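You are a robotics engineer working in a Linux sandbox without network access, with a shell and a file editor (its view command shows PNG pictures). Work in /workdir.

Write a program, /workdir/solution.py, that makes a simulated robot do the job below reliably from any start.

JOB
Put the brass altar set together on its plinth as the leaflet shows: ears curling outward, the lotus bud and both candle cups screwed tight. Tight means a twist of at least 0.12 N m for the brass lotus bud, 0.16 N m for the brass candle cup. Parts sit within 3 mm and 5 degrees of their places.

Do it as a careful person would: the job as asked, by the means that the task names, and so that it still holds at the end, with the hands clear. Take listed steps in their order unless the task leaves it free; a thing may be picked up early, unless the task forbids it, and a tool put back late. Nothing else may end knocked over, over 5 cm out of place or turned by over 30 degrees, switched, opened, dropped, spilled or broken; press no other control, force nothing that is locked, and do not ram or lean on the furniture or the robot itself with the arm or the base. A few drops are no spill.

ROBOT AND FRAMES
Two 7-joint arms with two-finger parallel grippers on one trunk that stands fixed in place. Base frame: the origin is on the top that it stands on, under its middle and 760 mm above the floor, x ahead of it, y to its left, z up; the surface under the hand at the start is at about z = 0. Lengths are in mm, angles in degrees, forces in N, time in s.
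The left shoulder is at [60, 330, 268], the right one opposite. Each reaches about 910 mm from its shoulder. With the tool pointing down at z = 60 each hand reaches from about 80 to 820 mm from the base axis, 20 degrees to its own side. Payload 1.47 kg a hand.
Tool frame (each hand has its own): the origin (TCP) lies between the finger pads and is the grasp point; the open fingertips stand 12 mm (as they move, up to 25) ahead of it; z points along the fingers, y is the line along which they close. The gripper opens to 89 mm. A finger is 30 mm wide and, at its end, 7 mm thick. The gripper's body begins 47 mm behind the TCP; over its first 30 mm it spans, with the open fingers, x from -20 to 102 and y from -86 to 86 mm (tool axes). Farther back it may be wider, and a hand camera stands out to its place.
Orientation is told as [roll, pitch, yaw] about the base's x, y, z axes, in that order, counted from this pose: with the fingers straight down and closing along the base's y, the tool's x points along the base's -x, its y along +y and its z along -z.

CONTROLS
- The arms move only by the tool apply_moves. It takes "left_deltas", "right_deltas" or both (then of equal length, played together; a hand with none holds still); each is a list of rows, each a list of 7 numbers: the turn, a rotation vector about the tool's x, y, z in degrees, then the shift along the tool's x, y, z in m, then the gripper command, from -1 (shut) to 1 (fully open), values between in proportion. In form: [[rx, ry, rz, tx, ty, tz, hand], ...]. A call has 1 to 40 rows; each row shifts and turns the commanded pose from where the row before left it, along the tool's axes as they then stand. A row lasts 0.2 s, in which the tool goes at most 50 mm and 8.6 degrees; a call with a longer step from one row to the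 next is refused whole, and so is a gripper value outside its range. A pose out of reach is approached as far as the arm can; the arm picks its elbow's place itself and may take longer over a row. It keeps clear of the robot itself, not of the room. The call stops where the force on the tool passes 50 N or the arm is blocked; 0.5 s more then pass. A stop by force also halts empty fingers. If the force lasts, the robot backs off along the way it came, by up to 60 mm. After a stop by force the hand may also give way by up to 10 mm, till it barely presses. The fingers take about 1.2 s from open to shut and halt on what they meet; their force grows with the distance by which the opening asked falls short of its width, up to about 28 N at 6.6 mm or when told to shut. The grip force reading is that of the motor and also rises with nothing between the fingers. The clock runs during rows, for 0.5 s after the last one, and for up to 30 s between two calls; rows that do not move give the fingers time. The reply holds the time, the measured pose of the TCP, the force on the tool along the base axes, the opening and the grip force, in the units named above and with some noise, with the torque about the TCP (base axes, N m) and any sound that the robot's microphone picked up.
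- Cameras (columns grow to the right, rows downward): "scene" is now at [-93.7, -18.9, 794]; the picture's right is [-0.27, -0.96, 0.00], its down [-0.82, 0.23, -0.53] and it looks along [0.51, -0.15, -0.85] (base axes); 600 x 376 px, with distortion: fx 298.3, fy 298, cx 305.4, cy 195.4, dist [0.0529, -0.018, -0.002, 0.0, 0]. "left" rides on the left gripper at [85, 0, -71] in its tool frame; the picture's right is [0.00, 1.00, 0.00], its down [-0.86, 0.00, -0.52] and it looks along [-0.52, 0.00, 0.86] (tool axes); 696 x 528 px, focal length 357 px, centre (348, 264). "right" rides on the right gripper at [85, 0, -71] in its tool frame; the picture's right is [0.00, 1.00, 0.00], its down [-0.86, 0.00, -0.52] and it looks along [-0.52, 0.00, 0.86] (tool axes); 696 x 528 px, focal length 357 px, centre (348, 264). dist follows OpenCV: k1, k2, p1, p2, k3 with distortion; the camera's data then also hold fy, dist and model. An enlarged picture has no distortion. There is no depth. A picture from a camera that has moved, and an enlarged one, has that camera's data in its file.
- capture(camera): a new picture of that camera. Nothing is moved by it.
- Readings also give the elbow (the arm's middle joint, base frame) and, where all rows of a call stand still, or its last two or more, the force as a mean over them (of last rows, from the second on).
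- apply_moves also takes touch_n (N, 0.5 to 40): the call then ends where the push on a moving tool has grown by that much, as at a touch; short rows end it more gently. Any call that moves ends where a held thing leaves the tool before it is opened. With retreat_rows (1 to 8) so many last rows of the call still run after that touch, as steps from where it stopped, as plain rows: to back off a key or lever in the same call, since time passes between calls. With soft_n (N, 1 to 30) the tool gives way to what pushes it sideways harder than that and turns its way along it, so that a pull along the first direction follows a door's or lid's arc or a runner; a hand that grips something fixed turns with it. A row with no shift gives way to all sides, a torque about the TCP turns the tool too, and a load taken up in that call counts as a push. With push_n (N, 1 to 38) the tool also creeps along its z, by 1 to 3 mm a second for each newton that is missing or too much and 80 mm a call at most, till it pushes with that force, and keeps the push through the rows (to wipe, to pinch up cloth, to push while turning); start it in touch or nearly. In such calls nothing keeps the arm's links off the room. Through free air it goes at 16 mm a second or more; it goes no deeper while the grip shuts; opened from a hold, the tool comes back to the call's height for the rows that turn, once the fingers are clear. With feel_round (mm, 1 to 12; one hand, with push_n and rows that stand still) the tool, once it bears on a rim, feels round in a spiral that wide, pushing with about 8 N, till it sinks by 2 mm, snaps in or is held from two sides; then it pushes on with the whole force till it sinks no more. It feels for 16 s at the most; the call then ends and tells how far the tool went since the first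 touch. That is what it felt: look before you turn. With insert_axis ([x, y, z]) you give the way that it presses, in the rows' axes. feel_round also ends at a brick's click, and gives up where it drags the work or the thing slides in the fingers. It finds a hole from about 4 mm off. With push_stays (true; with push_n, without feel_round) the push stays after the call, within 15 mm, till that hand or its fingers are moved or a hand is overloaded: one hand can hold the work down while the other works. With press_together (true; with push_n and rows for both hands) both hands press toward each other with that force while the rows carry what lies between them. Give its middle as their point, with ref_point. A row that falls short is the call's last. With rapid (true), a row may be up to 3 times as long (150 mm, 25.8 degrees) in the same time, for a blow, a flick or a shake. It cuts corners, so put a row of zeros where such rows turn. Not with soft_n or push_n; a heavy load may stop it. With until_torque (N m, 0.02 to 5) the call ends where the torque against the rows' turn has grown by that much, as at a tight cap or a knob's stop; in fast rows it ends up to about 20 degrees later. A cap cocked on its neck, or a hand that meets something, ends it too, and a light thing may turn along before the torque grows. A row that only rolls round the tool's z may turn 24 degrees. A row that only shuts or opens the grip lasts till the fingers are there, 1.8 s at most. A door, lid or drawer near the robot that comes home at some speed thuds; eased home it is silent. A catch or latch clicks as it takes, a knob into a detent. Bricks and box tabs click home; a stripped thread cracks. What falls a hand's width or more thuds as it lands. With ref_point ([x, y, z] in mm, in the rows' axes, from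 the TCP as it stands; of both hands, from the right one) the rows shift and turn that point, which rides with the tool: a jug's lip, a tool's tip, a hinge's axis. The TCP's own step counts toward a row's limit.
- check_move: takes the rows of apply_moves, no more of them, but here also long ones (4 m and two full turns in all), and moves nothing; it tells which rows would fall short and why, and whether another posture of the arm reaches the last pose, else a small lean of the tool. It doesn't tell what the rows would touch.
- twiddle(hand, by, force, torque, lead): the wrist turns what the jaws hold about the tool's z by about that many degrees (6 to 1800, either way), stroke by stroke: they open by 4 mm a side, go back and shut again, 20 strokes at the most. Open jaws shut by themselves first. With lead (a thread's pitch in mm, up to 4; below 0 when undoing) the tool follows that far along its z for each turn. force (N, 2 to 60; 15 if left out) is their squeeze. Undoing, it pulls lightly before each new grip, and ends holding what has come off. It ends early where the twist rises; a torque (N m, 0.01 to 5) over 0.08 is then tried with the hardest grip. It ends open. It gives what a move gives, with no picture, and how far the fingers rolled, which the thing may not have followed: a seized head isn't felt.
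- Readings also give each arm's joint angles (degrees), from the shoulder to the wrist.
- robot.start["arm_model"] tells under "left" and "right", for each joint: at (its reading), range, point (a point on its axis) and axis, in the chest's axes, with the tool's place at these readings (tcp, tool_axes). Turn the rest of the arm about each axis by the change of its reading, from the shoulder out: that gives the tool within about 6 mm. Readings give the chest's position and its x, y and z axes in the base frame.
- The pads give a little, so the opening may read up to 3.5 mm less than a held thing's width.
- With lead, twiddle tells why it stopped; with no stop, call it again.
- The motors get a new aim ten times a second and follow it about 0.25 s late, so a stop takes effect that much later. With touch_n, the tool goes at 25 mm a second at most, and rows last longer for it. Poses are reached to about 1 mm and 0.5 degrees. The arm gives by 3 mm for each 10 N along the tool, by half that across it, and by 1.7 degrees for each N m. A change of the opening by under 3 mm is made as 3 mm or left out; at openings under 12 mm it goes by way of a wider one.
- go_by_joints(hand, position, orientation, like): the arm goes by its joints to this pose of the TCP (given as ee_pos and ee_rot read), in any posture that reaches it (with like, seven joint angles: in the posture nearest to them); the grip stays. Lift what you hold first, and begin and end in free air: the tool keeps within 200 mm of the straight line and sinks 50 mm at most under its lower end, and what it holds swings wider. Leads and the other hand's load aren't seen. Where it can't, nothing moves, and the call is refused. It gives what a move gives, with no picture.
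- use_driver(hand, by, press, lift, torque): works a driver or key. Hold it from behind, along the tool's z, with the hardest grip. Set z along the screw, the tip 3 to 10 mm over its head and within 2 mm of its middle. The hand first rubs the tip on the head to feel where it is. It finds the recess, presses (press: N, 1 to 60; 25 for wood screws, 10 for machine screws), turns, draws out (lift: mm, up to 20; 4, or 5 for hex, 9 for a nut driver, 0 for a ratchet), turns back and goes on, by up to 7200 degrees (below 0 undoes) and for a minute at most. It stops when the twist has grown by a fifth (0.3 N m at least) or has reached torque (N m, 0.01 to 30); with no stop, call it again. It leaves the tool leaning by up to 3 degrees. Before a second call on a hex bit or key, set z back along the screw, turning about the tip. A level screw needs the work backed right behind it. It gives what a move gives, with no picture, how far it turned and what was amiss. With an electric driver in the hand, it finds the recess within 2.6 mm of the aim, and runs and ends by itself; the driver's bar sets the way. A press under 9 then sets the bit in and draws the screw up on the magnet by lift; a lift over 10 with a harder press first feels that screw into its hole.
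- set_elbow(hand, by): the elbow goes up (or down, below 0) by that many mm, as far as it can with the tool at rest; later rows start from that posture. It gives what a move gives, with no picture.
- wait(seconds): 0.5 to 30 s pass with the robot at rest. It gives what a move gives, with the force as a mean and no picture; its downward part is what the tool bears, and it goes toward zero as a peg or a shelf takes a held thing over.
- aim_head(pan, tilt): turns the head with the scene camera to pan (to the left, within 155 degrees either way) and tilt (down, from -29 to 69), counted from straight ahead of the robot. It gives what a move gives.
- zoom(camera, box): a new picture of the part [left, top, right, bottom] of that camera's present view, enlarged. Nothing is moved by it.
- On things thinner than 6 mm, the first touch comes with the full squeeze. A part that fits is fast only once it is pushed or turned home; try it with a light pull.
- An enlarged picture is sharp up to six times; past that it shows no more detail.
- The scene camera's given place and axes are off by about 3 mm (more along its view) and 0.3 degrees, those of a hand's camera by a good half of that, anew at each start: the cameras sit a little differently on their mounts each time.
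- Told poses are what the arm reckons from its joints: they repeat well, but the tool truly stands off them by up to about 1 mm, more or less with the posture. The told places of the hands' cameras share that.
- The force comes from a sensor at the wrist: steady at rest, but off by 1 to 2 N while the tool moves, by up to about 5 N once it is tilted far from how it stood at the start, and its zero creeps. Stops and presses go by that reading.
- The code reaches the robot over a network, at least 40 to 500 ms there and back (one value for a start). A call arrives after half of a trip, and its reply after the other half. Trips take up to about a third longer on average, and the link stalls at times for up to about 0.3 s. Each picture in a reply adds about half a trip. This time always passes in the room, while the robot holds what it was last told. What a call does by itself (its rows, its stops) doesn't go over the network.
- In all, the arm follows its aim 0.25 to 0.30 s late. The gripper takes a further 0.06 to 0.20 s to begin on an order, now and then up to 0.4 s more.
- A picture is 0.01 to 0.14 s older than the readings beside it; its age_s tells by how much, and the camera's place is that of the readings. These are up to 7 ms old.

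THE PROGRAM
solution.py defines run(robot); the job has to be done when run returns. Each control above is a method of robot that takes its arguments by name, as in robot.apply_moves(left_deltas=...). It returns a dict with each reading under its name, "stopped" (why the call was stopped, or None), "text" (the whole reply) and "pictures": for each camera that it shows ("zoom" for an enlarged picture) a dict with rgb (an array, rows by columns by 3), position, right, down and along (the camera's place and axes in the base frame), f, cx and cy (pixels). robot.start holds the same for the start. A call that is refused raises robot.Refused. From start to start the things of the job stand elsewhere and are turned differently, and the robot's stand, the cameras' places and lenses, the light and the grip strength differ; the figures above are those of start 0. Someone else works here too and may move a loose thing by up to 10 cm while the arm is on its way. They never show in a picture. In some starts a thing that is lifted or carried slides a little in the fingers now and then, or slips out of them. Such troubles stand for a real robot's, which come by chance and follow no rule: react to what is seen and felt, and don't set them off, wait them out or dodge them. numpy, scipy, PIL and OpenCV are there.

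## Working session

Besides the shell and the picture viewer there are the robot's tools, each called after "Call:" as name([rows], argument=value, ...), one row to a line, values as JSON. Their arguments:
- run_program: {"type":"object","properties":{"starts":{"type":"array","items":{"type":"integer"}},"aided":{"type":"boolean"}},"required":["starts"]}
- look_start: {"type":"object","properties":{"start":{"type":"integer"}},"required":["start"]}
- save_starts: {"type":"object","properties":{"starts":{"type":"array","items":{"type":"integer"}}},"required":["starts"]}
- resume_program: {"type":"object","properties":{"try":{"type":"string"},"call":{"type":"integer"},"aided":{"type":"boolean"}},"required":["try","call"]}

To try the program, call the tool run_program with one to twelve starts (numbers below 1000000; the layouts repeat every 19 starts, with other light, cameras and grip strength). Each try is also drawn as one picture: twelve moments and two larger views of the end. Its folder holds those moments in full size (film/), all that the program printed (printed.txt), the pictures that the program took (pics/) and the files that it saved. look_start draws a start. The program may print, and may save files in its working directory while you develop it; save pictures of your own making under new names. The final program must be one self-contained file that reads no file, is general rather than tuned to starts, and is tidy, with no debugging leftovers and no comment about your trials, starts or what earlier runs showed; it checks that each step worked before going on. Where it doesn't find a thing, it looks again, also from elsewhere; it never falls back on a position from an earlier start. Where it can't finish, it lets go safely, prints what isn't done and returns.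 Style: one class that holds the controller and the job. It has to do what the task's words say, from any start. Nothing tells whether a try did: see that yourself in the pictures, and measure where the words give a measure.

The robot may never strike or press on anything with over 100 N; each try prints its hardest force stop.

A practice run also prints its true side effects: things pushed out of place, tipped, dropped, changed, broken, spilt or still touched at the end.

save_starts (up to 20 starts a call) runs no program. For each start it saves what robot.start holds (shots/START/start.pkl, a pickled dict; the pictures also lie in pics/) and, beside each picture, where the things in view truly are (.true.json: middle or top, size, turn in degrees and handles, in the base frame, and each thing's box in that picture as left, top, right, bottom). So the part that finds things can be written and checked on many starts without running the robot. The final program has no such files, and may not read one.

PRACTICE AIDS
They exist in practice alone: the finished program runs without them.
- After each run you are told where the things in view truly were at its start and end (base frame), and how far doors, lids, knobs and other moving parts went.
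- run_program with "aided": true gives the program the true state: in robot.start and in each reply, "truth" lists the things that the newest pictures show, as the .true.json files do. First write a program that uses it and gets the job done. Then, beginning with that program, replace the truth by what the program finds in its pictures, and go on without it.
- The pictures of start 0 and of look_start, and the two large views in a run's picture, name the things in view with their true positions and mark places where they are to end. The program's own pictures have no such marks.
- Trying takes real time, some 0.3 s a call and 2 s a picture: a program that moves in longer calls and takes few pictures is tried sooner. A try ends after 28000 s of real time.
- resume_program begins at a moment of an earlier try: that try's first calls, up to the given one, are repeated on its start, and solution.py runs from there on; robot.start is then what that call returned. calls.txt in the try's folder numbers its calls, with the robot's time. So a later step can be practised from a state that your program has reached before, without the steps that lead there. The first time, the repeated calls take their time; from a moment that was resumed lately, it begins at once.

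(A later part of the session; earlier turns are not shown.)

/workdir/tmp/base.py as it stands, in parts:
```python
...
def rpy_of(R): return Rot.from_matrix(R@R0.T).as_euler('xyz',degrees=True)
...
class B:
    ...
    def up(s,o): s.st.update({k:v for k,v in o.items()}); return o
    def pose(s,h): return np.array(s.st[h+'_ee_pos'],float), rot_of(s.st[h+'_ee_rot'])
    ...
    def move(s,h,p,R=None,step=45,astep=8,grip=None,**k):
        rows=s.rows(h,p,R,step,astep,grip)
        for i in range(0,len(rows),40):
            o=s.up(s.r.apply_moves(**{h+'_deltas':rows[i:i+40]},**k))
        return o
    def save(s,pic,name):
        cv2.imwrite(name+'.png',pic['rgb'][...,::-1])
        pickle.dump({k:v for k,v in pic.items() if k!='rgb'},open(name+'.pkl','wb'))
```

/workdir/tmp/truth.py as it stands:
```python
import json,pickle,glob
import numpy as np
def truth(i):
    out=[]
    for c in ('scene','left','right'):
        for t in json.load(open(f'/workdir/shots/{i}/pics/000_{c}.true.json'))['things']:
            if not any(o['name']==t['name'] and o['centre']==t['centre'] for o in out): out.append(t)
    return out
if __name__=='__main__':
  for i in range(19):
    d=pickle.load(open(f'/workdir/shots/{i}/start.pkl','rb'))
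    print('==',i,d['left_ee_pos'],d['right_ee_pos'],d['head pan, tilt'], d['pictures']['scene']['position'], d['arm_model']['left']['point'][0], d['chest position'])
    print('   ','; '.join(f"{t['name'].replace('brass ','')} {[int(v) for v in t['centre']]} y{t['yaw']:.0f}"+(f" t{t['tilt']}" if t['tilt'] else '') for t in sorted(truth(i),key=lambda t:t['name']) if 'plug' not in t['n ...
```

Call:
run_program(starts=[0], aided=true)

```text
start 0: the program ran to its end; ended at 9 s after 13 calls; force stops 0; side effects: none; picture: runs/003_start0/film.png
truly, at the start (base frame, mm): rosewood plinth middle [400.0, -109.0, 16.0], turned -43.0 degrees; brass censer middle [223.0, -115.0, 47.0], turned 137.0 degrees; brass ear middle [202.0, 104.0, 44.0], turned -60.0 degrees; brass ear middle [235.0, 48.0, 44.0], turned -60.0 degrees; censer lid middle [511.0, -354.0, 23.0], turned 173.0 degrees; brass drip pan middle [323.0, -274.0, 8.0], turned 128.0 degrees; brass candlestick middle [395.0, -435.0, 62.0], turned 143.0 degrees; brass drip pan middle [621.0, -409.0, 8.0], turned -21.0 degrees; brass lotus bud middle [411.0, -250.0, 13.0], turned 116.0 degrees; brass candle cup middle [302.0, -445.0, 13.0], turned -12.0 degrees; brass candle cup middle [535.0, -472.0, 13.0], turned 45.0 degrees; altar set leaflet middle [552.0, 87.0, 133.0], turned -42.0 degrees; blue plug middle [624.0, -513.0, 7.0], turned -43.0 degrees; slotted block middle [217.0, 79.0, 11.0], turned -60.0 degrees; yellow plug middle [653.0, -540.0, 7.0], turned -43.0 degrees
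truly, at the end (base frame, mm): rosewood plinth middle [400.0, -109.0, 16.0], turned -43.0 degrees; brass censer middle [223.0, -115.0, 47.0], turned 137.0 degrees; brass ear middle [202.0, 104.0, 44.0], turned -60.0 degrees; brass ear middle [235.0, 48.0, 44.0], turned -60.0 degrees; brass drip pan middle [323.0, -274.0, 8.0], turned 128.0 degrees; brass lotus bud middle [411.0, -250.0, 13.0], turned 116.0 degrees; altar set leaflet middle [552.0, 87.0, 133.0], turned -42.0 degrees; slotted block middle [217.0, 79.0, 11.0], turned -60.0 degrees
-0.1, 0.0, 0.0]
left_wrist_torque: [0.0, -0.02, 0.01]
left_opening: 88.7
left_grasp_force: 0.1
left_joint angles: [12.4, -43.1, -3.0, 124.3, -1.9, 98.7, -170.0]
left_elbow: [-97.0, 368.2, 517.9]
right_ee_pos: [409.8, -410.0, 338.9]
right_ee_rot: [0.1, 0.0, -0.3]
right_wrist_force: [0.0, 0.1, -0.1]
right_wrist_torque: [-0.01, 0.01, 0.0]
right_opening: 88.7
right_grasp_force: 0.1
right_joint angles: [-54.4, -28.5, 31.7, 121.0, 14.7, 84.0, 152.8]
right_elbow: [23.9, -232.0, 546.9]
left joints allow a turn about the tool's z of: [100.0, -360.0]
chest position: [-0.0, -0.3, 267.9]
chest axes: [[1.0, 0.0001, 0.0], [-0.0001, 1.0, 0.0], [0.0, 0.0, 1.0]]
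head pan, tilt: [-15.9, 58.0]
dict_keys(['stopped', 'text', 't', 'left_ee_pos', 'left_ee_rot', 'left_wrist_force', 'left_wrist_torque', 'left_opening', 'left_grasp_force', 'left_joint angles', 'left_elbow', 'right_ee_pos', 'right_ee_rot', 'right_wrist_force', 'right_wrist_torque', 'right_opening', 'right_grasp_force', 'right_joint angles', 'right_elbow', "left joints allow a turn about the tool's z of", 'chest position', 'chest axes', 'head pan, tilt', 'truth', 'pictures']) dict_keys([])
taken
[442.38734887 -34.73718213 291.92041716] [-3.18055468e-15 -2.39615629e+01  4.80000000e+01]
t: 5.0
left_ee_pos: [299.9, 300.3, 399.5]
left_ee_rot: [-0.1, 0.1, 0.1]
left_wrist_force: [-0.2, 0.0, 0.0]
left_wrist_torque: [0.0, -0.02, 0.0]
left_opening: 88.7
left_grasp_force: 0.0
left_joint angles: [12.4, -43.0, -3.0, 124.3, -2.0, 98.7, -170.0]
left_elbow: [-97.0, 366.8, 518.0]
right_ee_pos: [442.0, -34.4, 291.4]
right_ee_rot: [-0.3, -23.5, 48.1]
right_wrist_force: [-0.4, 0.1, 0.4]
right_wrist_torque: [-0.02, -0.04, -0.01]
right_opening: 88.7
right_grasp_force: 0.0
right_joint angles: [-32.8, -32.7, 58.5, 127.5, 45.1, 54.7, 136.7]
right_elbow: [-28.8, -218.9, 528.8]
chest position: [-0.1, -0.3, 267.9]
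chest axes: [[1.0, 0.0001, 0.0], [-0.0001, 1.0, 0.0], [0.0, 0.0, 1.0]]
head pan, tilt: [-15.9, 58.0]
3.64 times; it has an f, cx and cy of its own (528, 696, 3)
3.64 times; it has an f, cx and cy of its own (528, 696, 3)
3.64 times; it has an f, cx and cy of its own (528, 696, 3)
3.64 times; it has an f, cx and cy of its own (528, 696, 3)
3.64 times; it has an f, cx and cy of its own (528, 696, 3)
3.64 times; it has an f, cx and cy of its own (528, 696, 3)
3.64 times; it has an f, cx and cy of its own (528, 696, 3)
3.64 times; it has an f, cx and cy of its own (528, 696, 3)
3.64 times; it has an f, cx and cy of its own (528, 696, 3)
```

```bash
cd /workdir; ls -R runs/003_start0; cat runs/003_start0/calls.txt; head -5 runs/003_start0/printed.txt
```

```text
runs/003_start0:
calls.txt
film
film.png
pics
printed.txt
solution.py

runs/003_start0/film:
00_0s.png
01_0s.png
02_3s.png
03_3s.png
04_3s.png
05_3s.png
06_8s.png
07_8s.png
08_8s.png
09_8s.png
10_9s.png
11_9s.png

runs/003_start0/pics:
000_left.json
000_left.png
000_right.json
000_right.png
000_scene.json
000_scene.png
002_scene.json
002_scene.png
004_right.json
004_right.png
005_zoom.json
005_zoom.png
006_zoom.json
006_zoom.png
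007_zoom.json
007_zoom.png
008_zoom.json
008_zoom.png
009_zoom.json
009_zoom.png
010_zoom.json
010_zoom.png
011_zoom.json
011_zoom.png
012_zoom.json
012_zoom.png
014_zoom.json
014_zoom.png
1 2.9 s apply_moves
2 3.1 s capture
3 5.0 s go_by_joints
4 5.2 s capture
5 5.6 s zoom
6 6.0 s zoom
7 6.4 s zoom
8 6.8 s zoom
9 7.2 s zoom
10 7.6 s zoom
11 8.0 s zoom
12 8.4 s zoom
13 8.8 s zoom
{'name': 'altar set leaflet', 'centre': [552.0, 87.0, 133.0], 'size': [420.0, 193.0, 265.0], 'yaw': -42.0, 'tilt': 0, 'foot_top_z': [0.0, 265.0]}
t: 2.9
left_ee_pos: [300.0, 300.4, 399.6]
left_ee_rot: [-0.2, 0.0, 0.1]
left_wrist_force: [-0.1, 0.0, 0.0]
```

View /workdir/runs/003_start0/pics/004_right.png

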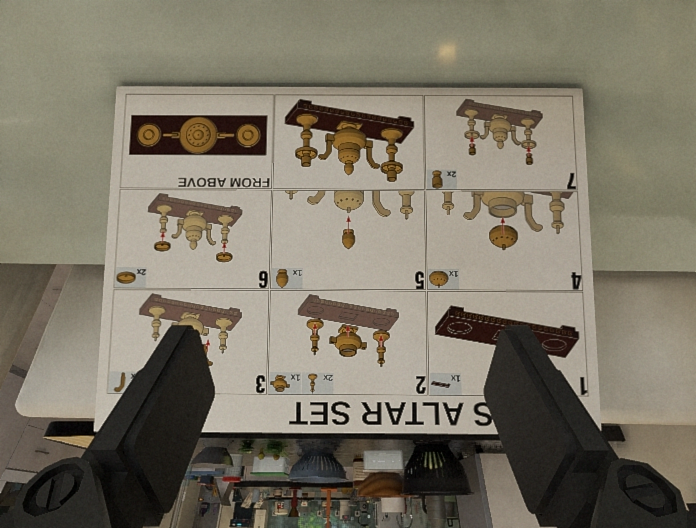

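View /workdir/runs/003_start0/film.png

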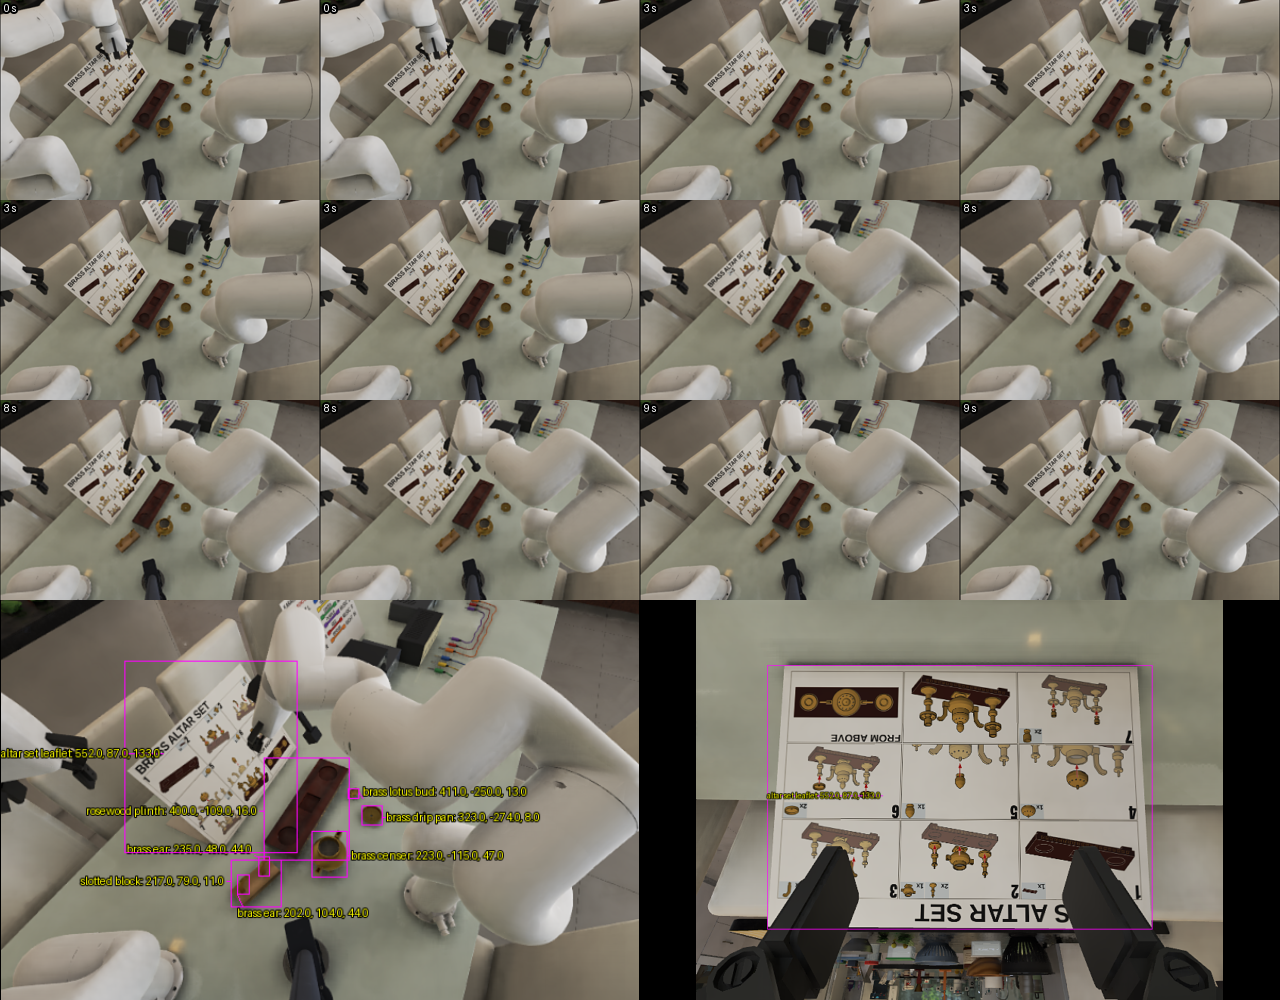

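```bash
cd /workdir; python3 -c "
from PIL import Image
import glob
fs=sorted(glob.glob('runs/003_start0/pics/*zoom.png'))
W=Image.new('RGB',(696*3,528*3))
for k,f in enumerate(fs):
    x,y=k//3,k%3
    W.paste(Image.open(f),(x*696,y*528))
W.rotate(180).save('tmp/leaf.png')
"
```

```text
(no output)
```

View /workdir/tmp/leaf.png

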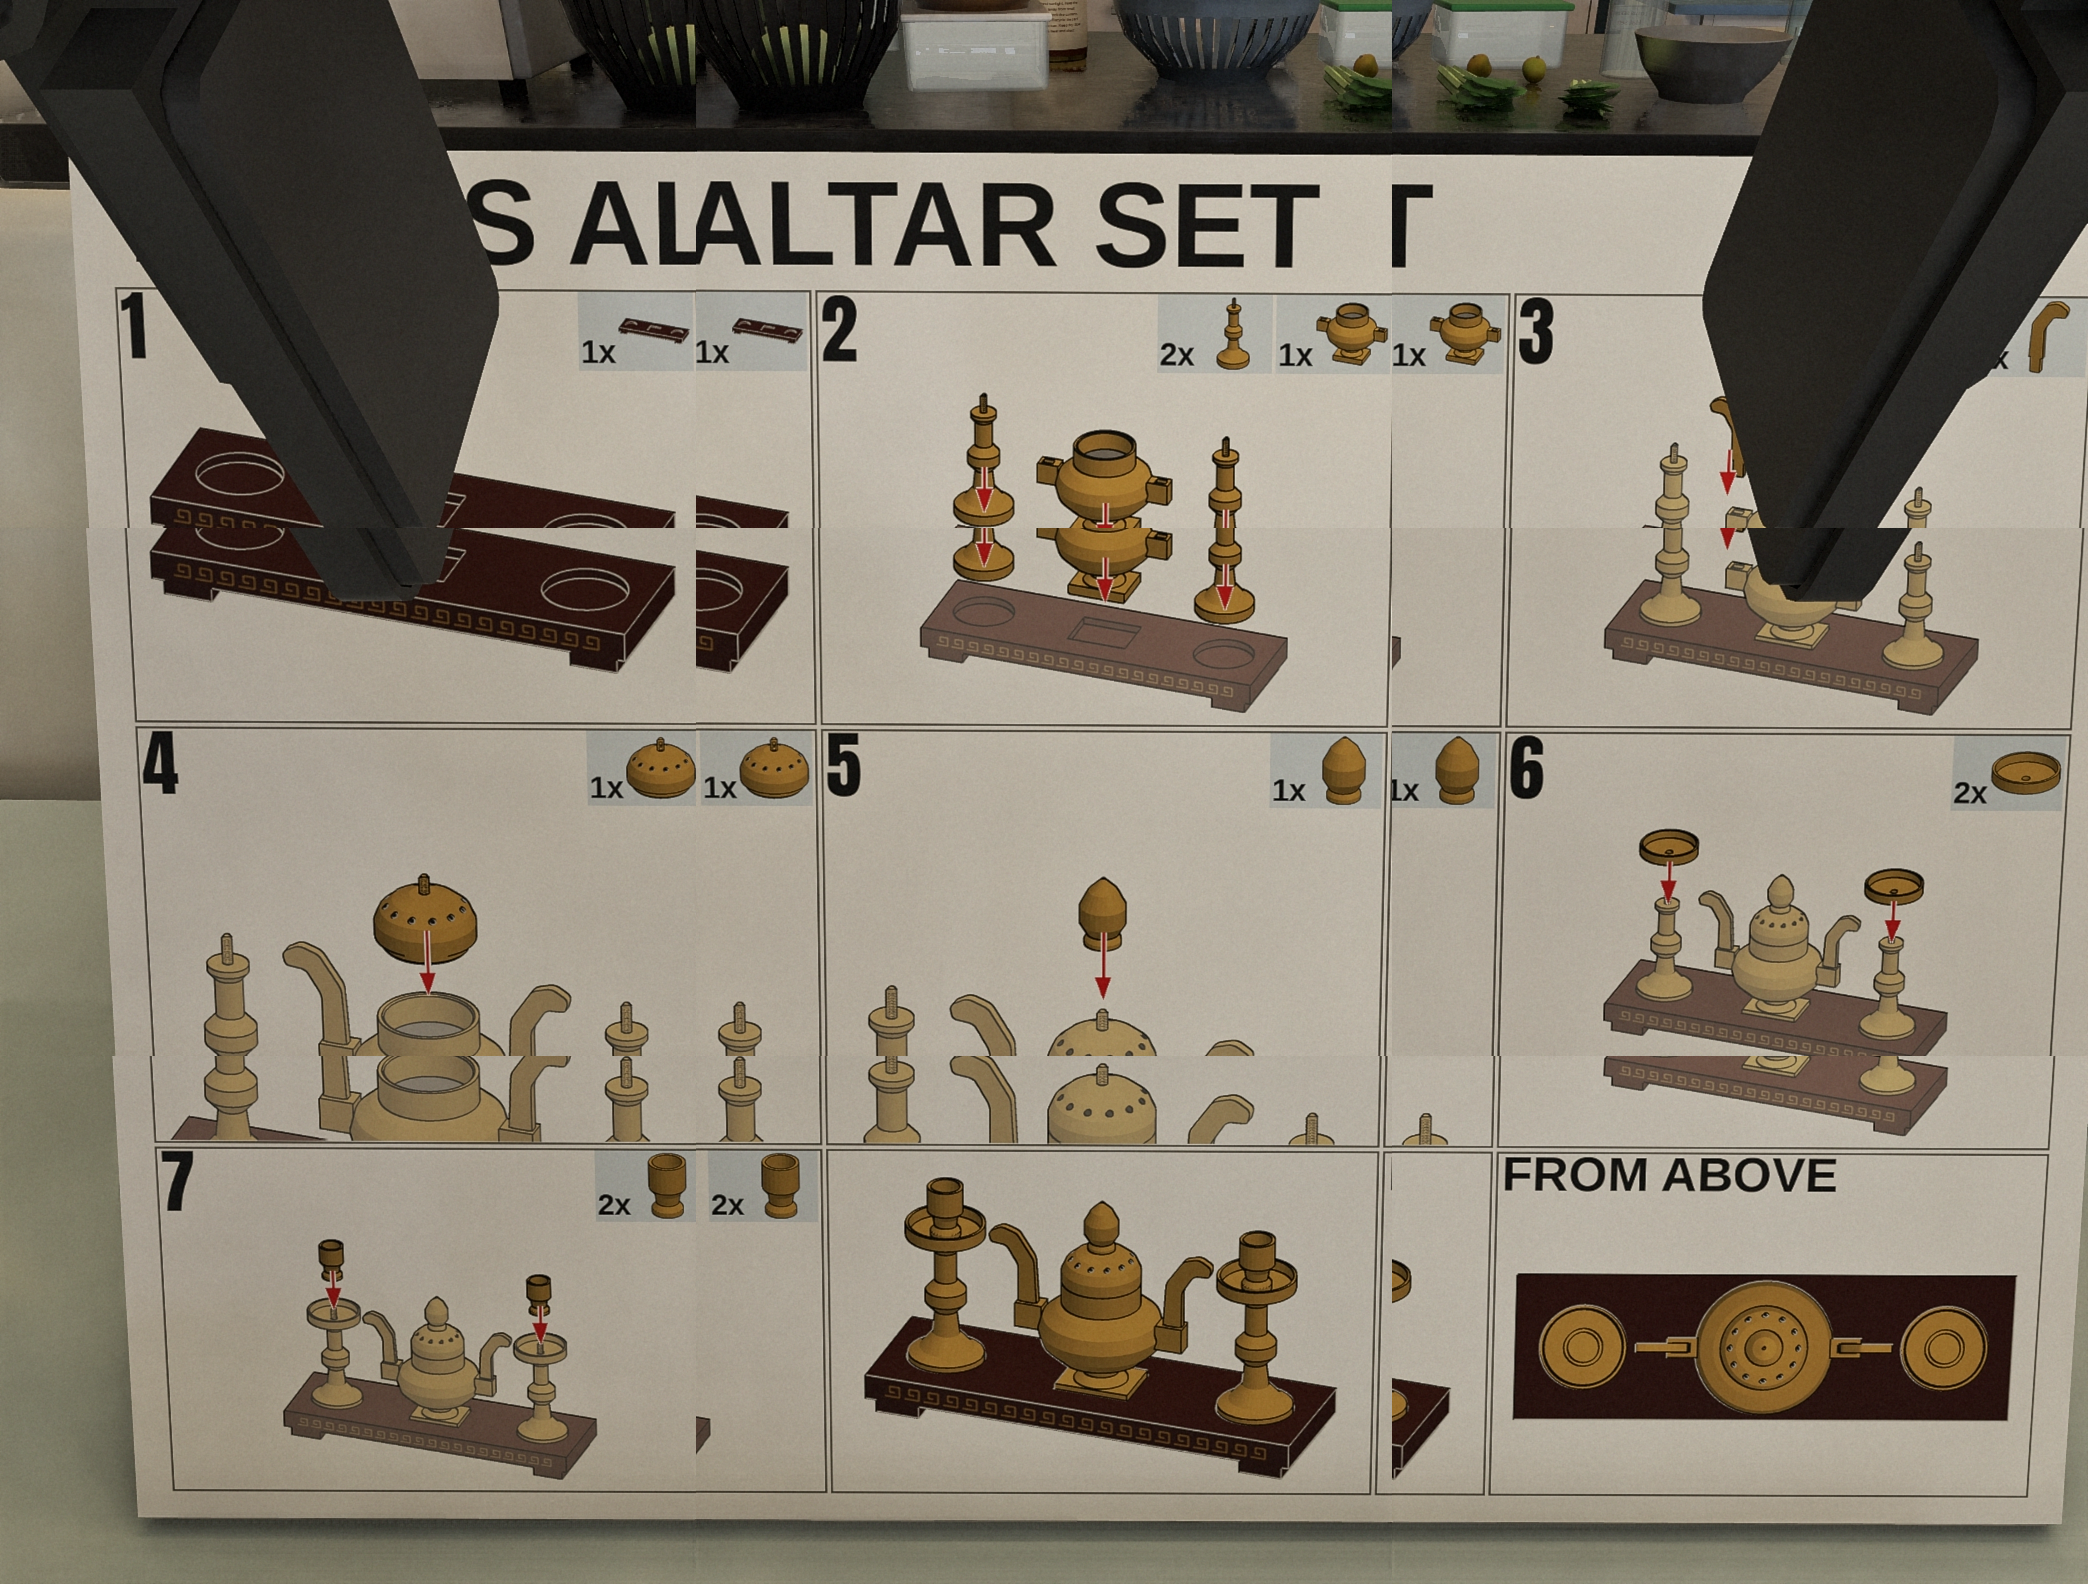

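```bash
cd /workdir; python3 -c "
import sys; sys.path.insert(0,'tmp')
from truth import *
S={}
for i in range(19):
    for t in truth(i):
        S.setdefault(t['name'],set()).add((tuple(t['size']),tuple(t['foot_top_z']),t['tilt'],tuple(sorted(t.keys()))))
for k,v in S.items(): print(k,[x[:3] for x in v], set(x[3] for x in v))
# layout in plinth frame
import matplotlib
" ; python3 -c "import matplotlib; print(matplotlib.__version__)"; pip list 2>/dev/null | head -50; free -g
```

```text
rosewood plinth [((330.0, 100.0, 32.0), (0.0, 32.0), 0)] {('box', 'centre', 'foot_top_z', 'name', 'size', 'tilt', 'yaw')}
brass censer [((129.0, 92.0, 93.0), (0.0, 93.0), 0)] {('box', 'centre', 'foot_top_z', 'name', 'size', 'tilt', 'yaw')}
brass ear [((37.0, 6.0, 76.0), (6.0, 82.0), 0), ((37.0, 6.0, 76.0), (6.0, 82.0), 0)] {('centre', 'foot_top_z', 'name', 'size', 'tilt', 'yaw'), ('box', 'centre', 'foot_top_z', 'name', 'size', 'tilt', 'yaw')}
censer lid [((58.0, 58.0, 45.0), (0.0, 45.0), 0), ((58.0, 58.0, 45.0), (0.0, 45.0), 0)] {('centre', 'foot_top_z', 'name', 'size', 'tilt', 'yaw'), ('box', 'centre', 'foot_top_z', 'name', 'size', 'tilt', 'yaw')}
brass drip pan [((59.0, 59.0, 15.0), (0.0, 15.0), 0)] {('box', 'centre', 'foot_top_z', 'name', 'size', 'tilt', 'yaw')}
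brass candlestick [((56.0, 56.0, 123.0), (0.0, 123.0), 0), ((56.0, 56.0, 123.0), (0.0, 123.0), 0)] {('centre', 'foot_top_z', 'name', 'size', 'tilt', 'yaw'), ('box', 'centre', 'foot_top_z', 'name', 'size', 'tilt', 'yaw')}
brass lotus bud [((25.0, 25.0, 39.0), (0.0, 25.0), 90)] {('box', 'centre', 'foot_top_z', 'name', 'size', 'tilt', 'yaw')}
brass candle cup [((26.0, 26.0, 40.0), (-2.0, 28.0), 83), ((26.0, 26.0, 40.0), (-2.0, 28.0), 83)] {('centre', 'foot_top_z', 'name', 'size', 'tilt', 'yaw'), ('box', 'centre', 'foot_top_z', 'name', 'size', 'tilt', 'yaw')}
altar set leaflet [((420.0, 193.0, 265.0), (0.0, 265.0), 0)] {('box', 'centre', 'foot_top_z', 'name', 'size', 'tilt', 'yaw')}
blue plug [((15.0, 15.0, 72.0), (-1.0, 16.0), 90), ((15.0, 15.0, 72.0), (-1.0, 16.0), 90)] {('centre', 'foot_top_z', 'name', 'size', 'tilt', 'yaw'), ('box', 'centre', 'foot_top_z', 'name', 'size', 'tilt', 'yaw')}
slotted block [((120.0, 50.0, 22.0), (0.0, 22.0), 0)] {('box', 'centre', 'foot_top_z', 'name', 'size', 'tilt', 'yaw')}
yellow plug [((15.0, 15.0, 72.0), (-1.0, 16.0), 90), ((15.0, 15.0, 72.0), (-1.0, 16.0), 90)] {('centre', 'foot_top_z', 'name', 'size', 'tilt', 'yaw'), ('box', 'centre', 'foot_top_z', 'name', 'size', 'tilt', 'yaw')}
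green plug [((15.0, 15.0, 72.0), (-1.0, 16.0), 90), ((15.0, 15.0, 72.0), (-1.0, 16.0), 90)] {('centre', 'foot_top_z', 'name', 'size', 'tilt', 'yaw'), ('box', 'centre', 'foot_top_z', 'name', 'size', 'tilt', 'yaw')}
left party speaker [((110.0, 140.0, 173.0), (0.0, 173.0), 0)] {('box', 'centre', 'foot_top_z', 'name', 'size', 'tilt', 'yaw')}
               total        used        free      shared  buff/cache   available
Mem:               3           0           3           0           0           3
Swap:              0           0           0Traceback (most recent call last):
  File "<string>", line 10, in <module>
    import matplotlib
ModuleNotFoundError: No module named 'matplotlib'
Traceback (most recent call last):
  File "<string>", line 1, in <module>
    import matplotlib; print(matplotlib.__version__)
    ^^^^^^^^^^^^^^^^^
ModuleNotFoundError: No module named 'matplotlib'
```

```bash
cd /workdir; cat >> tmp/base.py <<'E'
CT=np.array([[0,1,0],[-0.8568,0,-0.5156],[-0.5156,0,0.8568]]).T
CP=np.array([85.,0,-71])
def view_pose(c,az,el,dist):
    "camera looks at c, heading az, elevation el"
    a,e=np.radians(az),np.radians(el)
    al=np.array([np.cos(a)*np.cos(e),np.sin(a)*np.cos(e),-np.sin(e)])
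    right=np.array([-np.sin(a),np.cos(a),0]); down=np.cross(al,right)
    R=np.array([right,down,al]).T@CT.T
    return np.asarray(c)-al*dist-R@CP,R
def proj(pic,P):
    d=np.asarray(P,float)-pic['position']
    z=d@pic['along']
    return np.stack([pic['cx']+pic['f']*(d@pic['right'])/z,pic['cy']+pic['f']*(d@pic['down'])/z],-1)
def cam_of(p,R):
    A=R@CT
    return dict(position=p+R@CP,right=A[:,0],down=A[:,1],along=A[:,2],f=357.3,cx=348.,cy=264.)
def zoom_at(b,h,c,half):
    cam=cam_of(*b.pose(h)); u=proj(cam,c); z=(np.asarray(c)-cam['position'])@cam['along']
    hh=max(44,half*357.3/z); hw=hh*696/528
    x=np.clip(u[0],hw,696-hw); y=np.clip(u[1],hh,528-hh)
    return b.r.zoom(camera=h,box=[float(x-hw),float(y-hh),float(x+hw),float(y+hh)])
E
cat tmp/base.py > solution.py; cat >> solution.py <<'E'
def run(robot):
    b=B(robot)
    T={}
    for t in robot.start['truth']: T.setdefault(t['name'],[]).append(t)
    o=b.move('left',[300,300,400])
    def shot(name,c,az,el,dist,half,h='right'):
        p,R=view_pose(c,az,el,dist)
        if p[2]<165: print('low',name,p); return
        try:
            cur=b.pose(h)[0]
            if cur[2]<260: b.move(h,[cur[0],cur[1],260])
            b.up(robot.go_by_joints(hand=h,position=[float(p[0]),float(p[1]),float(max(p[2],260))],orientation=list(rpy_of(R))))
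            b.move(h,p,R)
        except robot.Refused as e:
            print(name,'refused',e); return
        o=zoom_at(b,h,c,half)
        b.save(o['pictures']['zoom'],f'{name}_{az}_{el}')
        print(name,az,el,b.st[h+'_ee_pos'],b.st[h+'_joint angles'])
    for name,k,half in (('brass censer',0,75),('censer lid',0,40),('brass drip pan',0,40),('brass lotus bud',0,28),('brass candle cup',0,28),('brass candle cup',1,28),('brass candlestick',0,75)):
        if k>=len(T[name]): continue
        c=np.array(T[name][k]['centre'])
        nm=name.split()[-1]+str(k)
        for az,el,dist in ((0,88,300),(40,55,300),(-50,55,300),(130,55,300),(-90,25,400),(120,25,400)):
            shot(nm,c,az,el,dist,half)
    c=np.array(T['rosewood plinth'][0]['centre']); a=np.radians(T['rosewood plinth'][0]['yaw']); u=np.array([np.cos(a),np.sin(a),0])
    for k in (-1,0,1):
        for az,el,dist in ((0,88,300),(50,55,300)):
            shot(f'plinth{k+1}',c+u*k*120+[0,0,16],az,el,dist,60)
    shot('plinthall',c,50,70,400,190)
    c=np.array(T['brass ear'][0]['centre'])/2+np.array(T['brass ear'][1]['centre'])/2
    for az,el,dist in ((90,88,300),(30,45,300),(60,45,300),(120,45,300)):
        shot('ears',c,az,el,dist,65)
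E
```

```text
(no output)
```

Call:
run_program(starts=[0], aided=true)

```text
start 0: the program ran to its end; ended at 315 s after 202 calls; force stops 0; side effects: none; picture: runs/004_start0/film.png
truly, at the start (base frame, mm): rosewood plinth middle [400.0, -109.0, 16.0], turned -43.0 degrees; brass censer middle [223.0, -115.0, 47.0], turned 137.0 degrees; brass ear middle [202.0, 104.0, 44.0], turned -60.0 degrees; brass ear middle [235.0, 48.0, 44.0], turned -60.0 degrees; censer lid middle [511.0, -354.0, 23.0], turned 173.0 degrees; brass drip pan middle [323.0, -274.0, 8.0], turned 128.0 degrees; brass candlestick middle [395.0, -435.0, 62.0], turned 143.0 degrees; brass drip pan middle [621.0, -409.0, 8.0], turned -21.0 degrees; brass lotus bud middle [411.0, -250.0, 13.0], turned 116.0 degrees; brass candle cup middle [302.0, -445.0, 13.0], turned -12.0 degrees; brass candle cup middle [535.0, -472.0, 13.0], turned 45.0 degrees; altar set leaflet middle [552.0, 87.0, 133.0], turned -42.0 degrees; blue plug middle [624.0, -513.0, 7.0], turned -43.0 degrees; slotted block middle [217.0, 79.0, 11.0], turned -60.0 degrees; yellow plug middle [653.0, -540.0, 7.0], turned -43.0 degrees
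truly, at the end (base frame, mm): rosewood plinth middle [400.0, -109.0, 16.0], turned -43.0 degrees; brass censer middle [228.0, -117.0, 47.0], turned 135.0 degrees; brass ear middle [202.0, 104.0, 44.0], turned -60.0 degrees; brass ear middle [235.0, 48.0, 44.0], turned -60.0 degrees; brass drip pan middle [323.0, -274.0, 8.0], turned 128.0 degrees; brass candle cup middle [535.0, -472.0, 13.0], turned 45.0 degrees; slotted block middle [217.0, 79.0, 11.0], turned -60.0 degrees; altar set leaflet middle [552.0, 87.0, 133.0], turned -42.0 degrees
 25 [410.3, 2.8, 170.7] [18.8, 35.7, 46.3, 88.8, -38.3, 99.5, -18.5]
bud0 120 25 [537.2, -469.7, 171.8] [-22.6, 31.0, -3.9, 84.8, 20.2, 93.6, 29.9]
cup0 0 88 [331.5, -445.0, 209.6] [-113.3, -70.4, 70.4, 125.7, 35.9, 105.6, 112.2]
cup0 40 55 [239.1, -498.1, 193.8] [-84.6, -54.7, 32.4, 158.4, 30.8, 75.2, 66.2]
cup0 -50 55 [248.5, -381.3, 194.3] [45.1, -86.8, -38.8, 163.9, -43.3, 99.1, -95.6]
cup0 130 55 [354.0, -507.4, 193.9] [-53.8, -20.6, 20.6, 141.2, 9.2, 62.4, 10.8]
cup0 -90 25 [301.9, -192.5, 170.9] [8.1, -17.2, 37.9, 142.6, -14.2, 75.4, -40.8]
cup0 120 25 [428.9, -663.2, 170.1] [-48.1, 37.5, 3.1, 74.0, 6.0, 101.8, 14.2]
cup1 0 88 [564.1, -472.0, 209.1] [22.3, 56.9, -69.6, 63.6, 34.2, 112.4, 141.6]
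cup1 40 55 [471.8, -525.7, 194.2] [-12.3, -1.6, -14.5, 125.0, 4.0, 55.1, 111.0]
cup1 -50 55 [482.2, -409.2, 193.8] [26.1, -8.8, -34.5, 131.4, -9.5, 53.6, -133.0]
cup1 130 55 [587.8, -534.7, 193.5] [-2.2, 24.6, -24.1, 91.8, 12.1, 69.7, 20.7]
cup1 -90 25 [535.9, -218.9, 171.6] [15.6, 18.3, 12.4, 105.9, -34.6, 76.8, -47.5]
cup1 refused it found no way there; nothing moved
candlestick0 0 88 [424.4, -434.8, 259.3] [-127.2, -69.4, 72.2, 100.3, 39.7, 118.2, 117.2]
candlestick0 40 55 [331.2, -487.9, 242.3] [-88.8, -48.0, 43.4, 142.1, 35.3, 79.5, 75.7]
candlestick0 -50 55 [342.1, -372.1, 242.5] [40.0, -51.6, -35.2, 147.9, -31.5, 78.3, -107.5]
candlestick0 130 55 [447.3, -498.9, 243.0] [-46.0, -7.1, 20.5, 121.0, 4.7, 69.4, 22.5]
candlestick0 -90 25 [395.5, -182.5, 220.3] [19.7, -3.2, 19.8, 123.5, -24.7, 83.2, -42.2]
candlestick0 refused it found no way there; nothing moved
plinth0 0 88 [342.0, -27.3, 227.7] [-22.5, 16.0, 65.5, 108.5, 5.7, 85.8, -136.6]
plinth0 50 55 [258.6, -90.3, 212.4] [-78.1, 48.5, 136.5, 149.0, -34.7, 69.8, -149.1]
plinth1 0 88 [428.7, -109.0, 227.8] [-33.4, 32.9, 72.5, 98.5, -12.2, 94.3, -136.0]
plinth1 50 55 [346.4, -171.9, 212.5] [-54.6, 97.7, 127.0, 140.7, -67.4, 115.6, -141.2]
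plinth2 0 88 [517.4, -190.2, 229.0] [-34.1, 68.7, 96.0, 76.8, -46.5, 119.2, -126.3]
plinth2 50 55 [434.6, -253.3, 212.6] [-75.3, -61.7, 64.0, 133.4, 56.4, 87.1, 95.4]
plinthall 50 70 [358.0, -159.8, 305.8] [-64.1, -63.9, 56.8, 116.4, 40.4, 108.8, 113.5]
ears 90 88 [218.4, 104.9, 240.6] [62.6, 22.8, 14.8, 84.8, -12.0, 101.5, 168.5]
ears 30 45 [121.2, 19.0, 207.6] [126.7, -33.8, -36.3, 146.9, -37.3, 60.6, -97.0]
ears 60 45 [162.7, -21.1, 207.8] [121.2, -52.1, -42.1, 154.8, -44.5, 62.6, -132.3]
ears 120 45 [274.3, -21.3, 207.5] [-14.3, -36.3, 54.3, 139.3, 46.0, 70.4, 75.3]
```

```bash
cd /workdir; ls runs/004_start0 | grep -v pkl | tr '\n' ' '; head -30 runs/004_start0/printed.txt; cat > tmp/mont.py <<'E'
import sys
from PIL import Image, ImageDraw
def mont(out,fs,cols=3,scale=1.0):
    ims=[Image.open(f).convert('RGB') for f in fs]
    w,h=int(max(i.width for i in ims)*scale),int(max(i.height for i in ims)*scale)
    W=Image.new('RGB',(w*min(cols,len(ims)),h*((len(ims)+cols-1)//cols)))
    for k,(i,f) in enumerate(zip(ims,fs)):
        i=i.resize((int(i.width*scale),int(i.height*scale)),Image.LANCZOS); ImageDraw.Draw(i).text((4,4),f.split('/')[-1],fill=(255,255,0))
        W.paste(i,((k%cols)*w,(k//cols)*h))
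    W.save(out)
if __name__=='__main__': mont(sys.argv[1],sys.argv[4:],int(sys.argv[2]),float(sys.argv[3]))
E
python3 tmp/mont.py tmp/a.png 3 0.9 runs/004_start0/censer0*.png; python3 tmp/mont.py tmp/b.png 3 0.8 runs/004_start0/lid0*.png
```

```text
bud0_-50_55.png bud0_-90_25.png bud0_0_88.png bud0_120_25.png bud0_130_55.png bud0_40_55.png calls.txt candlestick0_-50_55.png candlestick0_-90_25.png candlestick0_0_88.png candlestick0_130_55.png candlestick0_40_55.png censer0_-50_55.png censer0_0_88.png censer0_120_25.png censer0_130_55.png censer0_40_55.png cup0_-50_55.png cup0_-90_25.png cup0_0_88.png cup0_120_25.png cup0_130_55.png cup0_40_55.png cup1_-50_55.png cup1_-90_25.png cup1_0_88.png cup1_130_55.png cup1_40_55.png ears_120_45.png ears_30_45.png ears_60_45.png ears_90_88.png film film.png lid0_-50_55.png lid0_-90_25.png lid0_0_88.png lid0_130_55.png lid0_40_55.png pan0_-50_55.png pan0_-90_25.png pan0_0_88.png pan0_120_25.png pan0_130_55.png pan0_40_55.png pics plinth0_0_88.png plinth0_50_55.png plinth1_0_88.png plinth1_50_55.png plinth2_0_88.png plinth2_50_55.png plinthall_50_70.png printed.txt solution.py censer0 0 88 [252.1, -115.7, 243.5] [54.1, -17.5, -17.6, 131.5, 12.2, 88.8, -144.4]
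censer0 40 55 [159.8, -168.0, 228.0] [69.8, -67.4, -7.2, 163.2, -8.2, 81.0, -152.0]
censer0 -50 55 [169.6, -52.7, 226.8] [14.2, -49.1, 45.5, 144.5, 29.5, 77.2, -89.7]
censer0 130 55 [276.2, -178.7, 227.7] [-47.7, -80.7, 48.1, 146.3, 50.9, 107.1, 27.8]
censer0 refused it found no way there; nothing moved
censer0 120 25 [348.5, -333.1, 205.2] [-10.1, -14.0, -8.0, 136.7, 20.5, 83.8, 35.5]
lid0 0 88 [540.4, -353.9, 219.9] [43.7, 68.5, -94.7, 74.7, 51.5, 123.2, 139.4]
lid0 40 55 [448.4, -407.8, 203.7] [80.1, 57.8, -112.5, 131.5, 55.7, 84.2, 83.9]
lid0 -50 55 [457.1, -289.4, 215.9] [59.8, 117.2, -140.8, 125.9, 87.3, 141.7, 175.5]
lid0 130 55 [563.4, -417.3, 204.1] [103.1, -48.0, -91.8, 103.3, -45.3, 81.1, 71.5]
lid0 -90 25 [510.9, -102.1, 181.3] [168.5, -55.7, -100.4, 87.9, -66.2, 114.8, -20.8]
lid0 refused it found no way there; nothing moved
pan0 0 88 [351.9, -273.6, 204.3] [110.7, -81.1, -68.4, 122.5, -43.0, 116.7, -112.9]
pan0 40 55 [258.8, -326.8, 188.5] [-44.6, -76.0, 33.3, 166.0, 36.0, 87.0, 102.8]
pan0 -50 55 [270.3, -210.7, 188.1] [47.5, -48.5, -13.2, 161.4, -15.0, 67.1, -85.3]
pan0 130 55 [376.2, -337.2, 188.4] [-52.4, -36.3, 44.4, 146.2, 28.9, 67.9, 22.2]
pan0 -90 25 [322.6, -22.1, 165.0] [11.2, 24.1, 54.9, 108.1, -30.7, 92.8, -12.3]
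pan0 120 25 [449.4, -492.7, 165.3] [-36.5, 18.7, 5.7, 104.2, 14.0, 87.7, 24.9]
bud0 0 88 [439.9, -249.5, 208.9] [-48.8, 19.6, 65.0, 107.6, -8.5, 92.3, -158.8]
bud0 40 55 [348.0, -302.9, 193.8] [-78.3, -87.2, 54.5, 149.5, 61.3, 104.7, 87.8]
bud0 -50 55 [357.5, -186.4, 194.0] [18.3, -26.3, 9.0, 147.9, 0.4, 57.2, -103.3]
bud0 130 55 [463.6, -313.5, 193.1] [-80.3, -32.6, 72.0, 129.2, 35.8, 70.1, 22.7]
bud0 -90 25 [410.3, 2.8, 170.7] [18.8, 35.7, 46.3, 88.8, -38.3, 99.5, -18.5]
bud0 120 25 [537.2, -469.7, 171.8] [-22.6, 31.0, -3.9, 84.8, 20.2, 93.6, 29.9]
cup0 0 88 [331.5, -445.0, 209.6] [-113.3, -70.4, 70.4, 125.7, 35.9, 105.6, 112.2]
cup0 40 55 [239.1, -498.1, 193.8] [-84.6, -54.7, 32.4, 158.4, 30.8, 75.2, 66.2]
cup0 -50 55 [248.5, -381.3, 194.3] [45.1, -86.8, -38.8, 163.9, -43.3, 99.1, -95.6]
cup0 130 55 [354.0, -507.4, 193.9] [-53.8, -20.6, 20.6, 141.2, 9.2, 62.4, 10.8]
cup0 -90 25 [301.9, -192.5, 170.9] [8.1, -17.2, 37.9, 142.6, -14.2, 75.4, -40.8]
cup0 120 25 [428.9, -663.2, 170.1] [-48.1, 37.5, 3.1, 74.0, 6.0, 101.8, 14.2]
```

View /workdir/tmp/a.png

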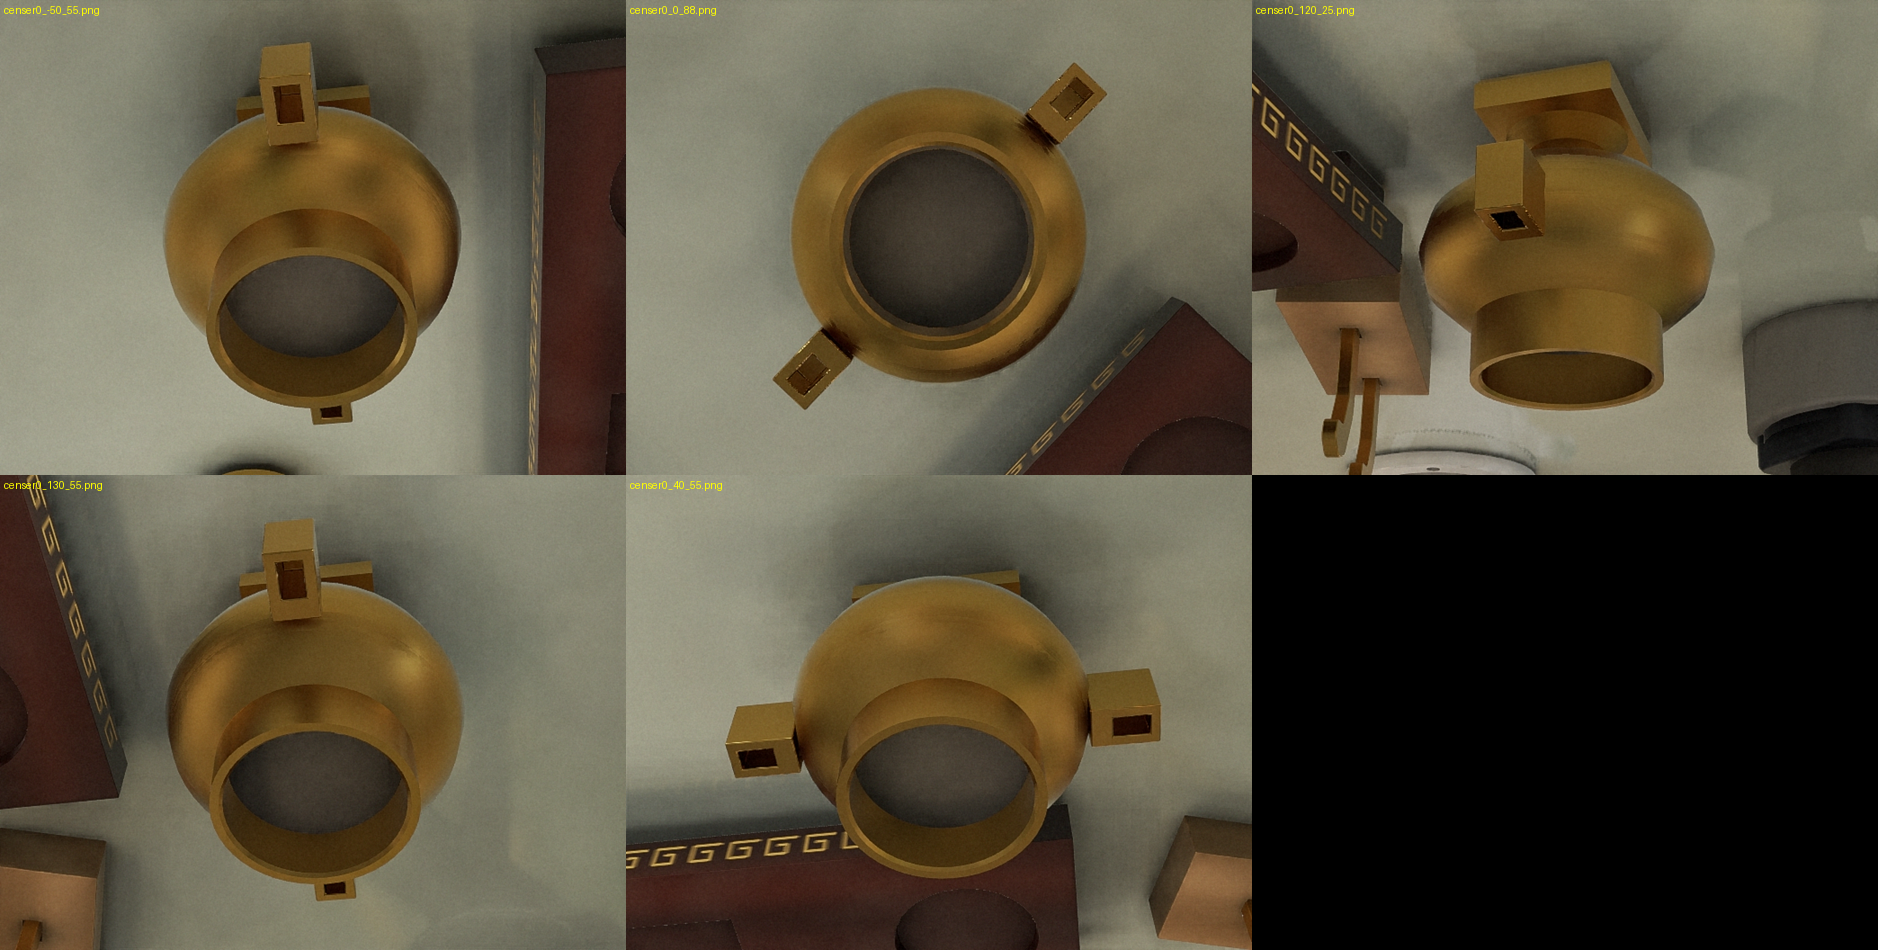

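View /workdir/tmp/b.png

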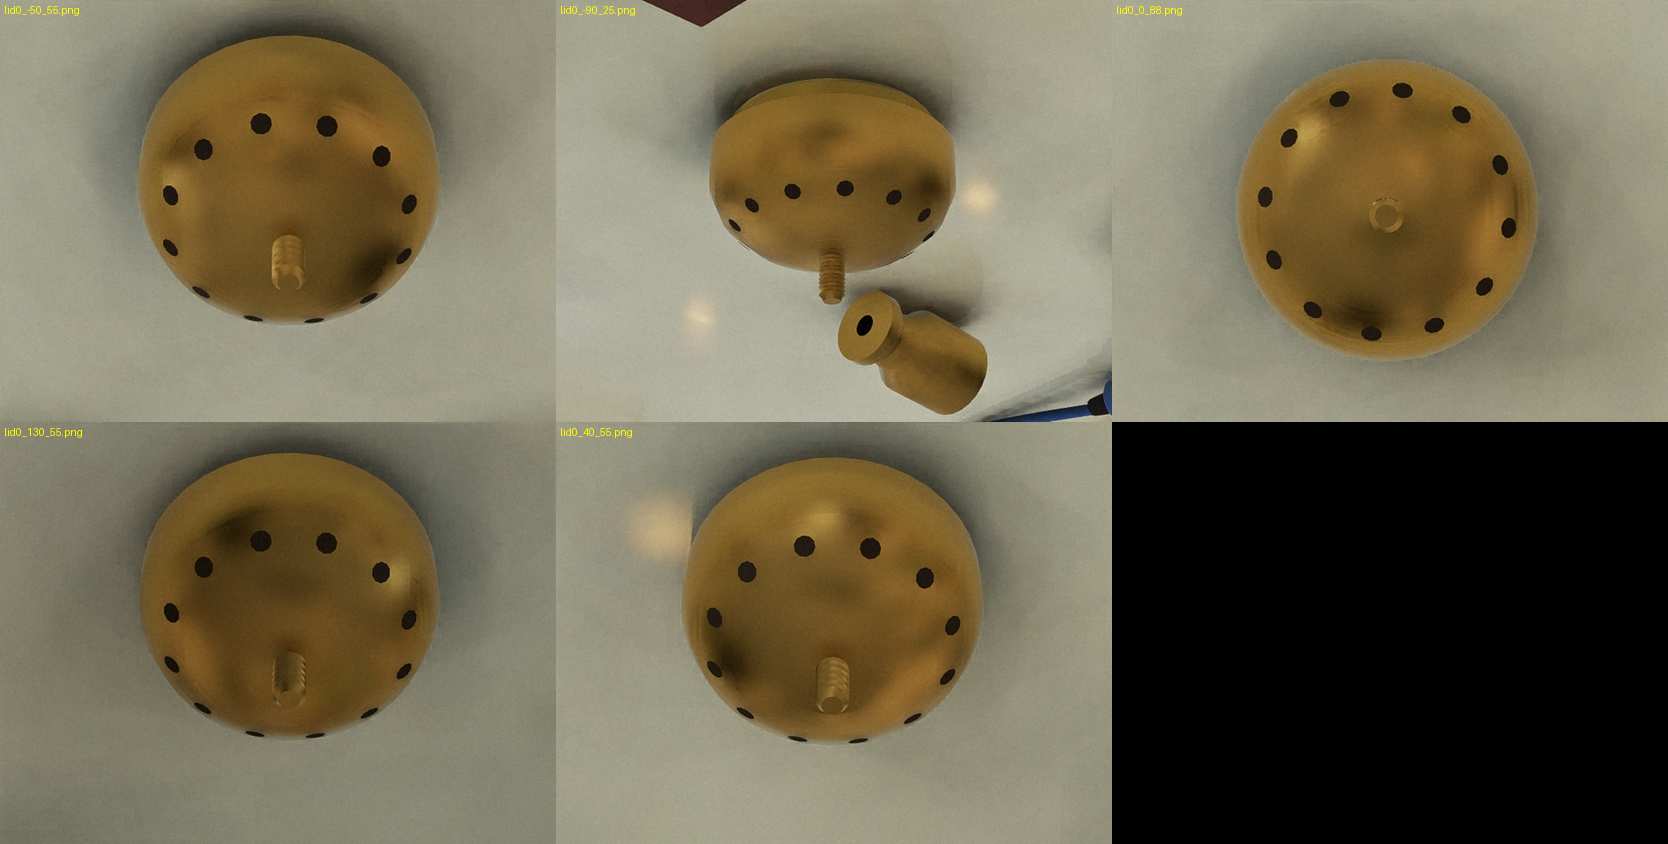

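```bash
cd /workdir; R=runs/004_start0; python3 tmp/mont.py tmp/a.png 4 0.65 $R/bud0_0_88.png $R/bud0_-90_25.png $R/bud0_120_25.png $R/bud0_40_55.png $R/cup0_0_88.png $R/cup0_-90_25.png $R/cup0_120_25.png $R/cup1_0_88.png $R/pan0_0_88.png $R/pan0_120_25.png $R/candlestick0_-90_25.png $R/candlestick0_40_55.png; python3 tmp/mont.py tmp/b.png 3 0.8 $R/ears_90_88.png $R/ears_30_45.png $R/ears_120_45.png $R/plinth1_50_55.png $R/plinth0_50_55.png $R/plinthall_50_70.png
```

```text
(no output)
```

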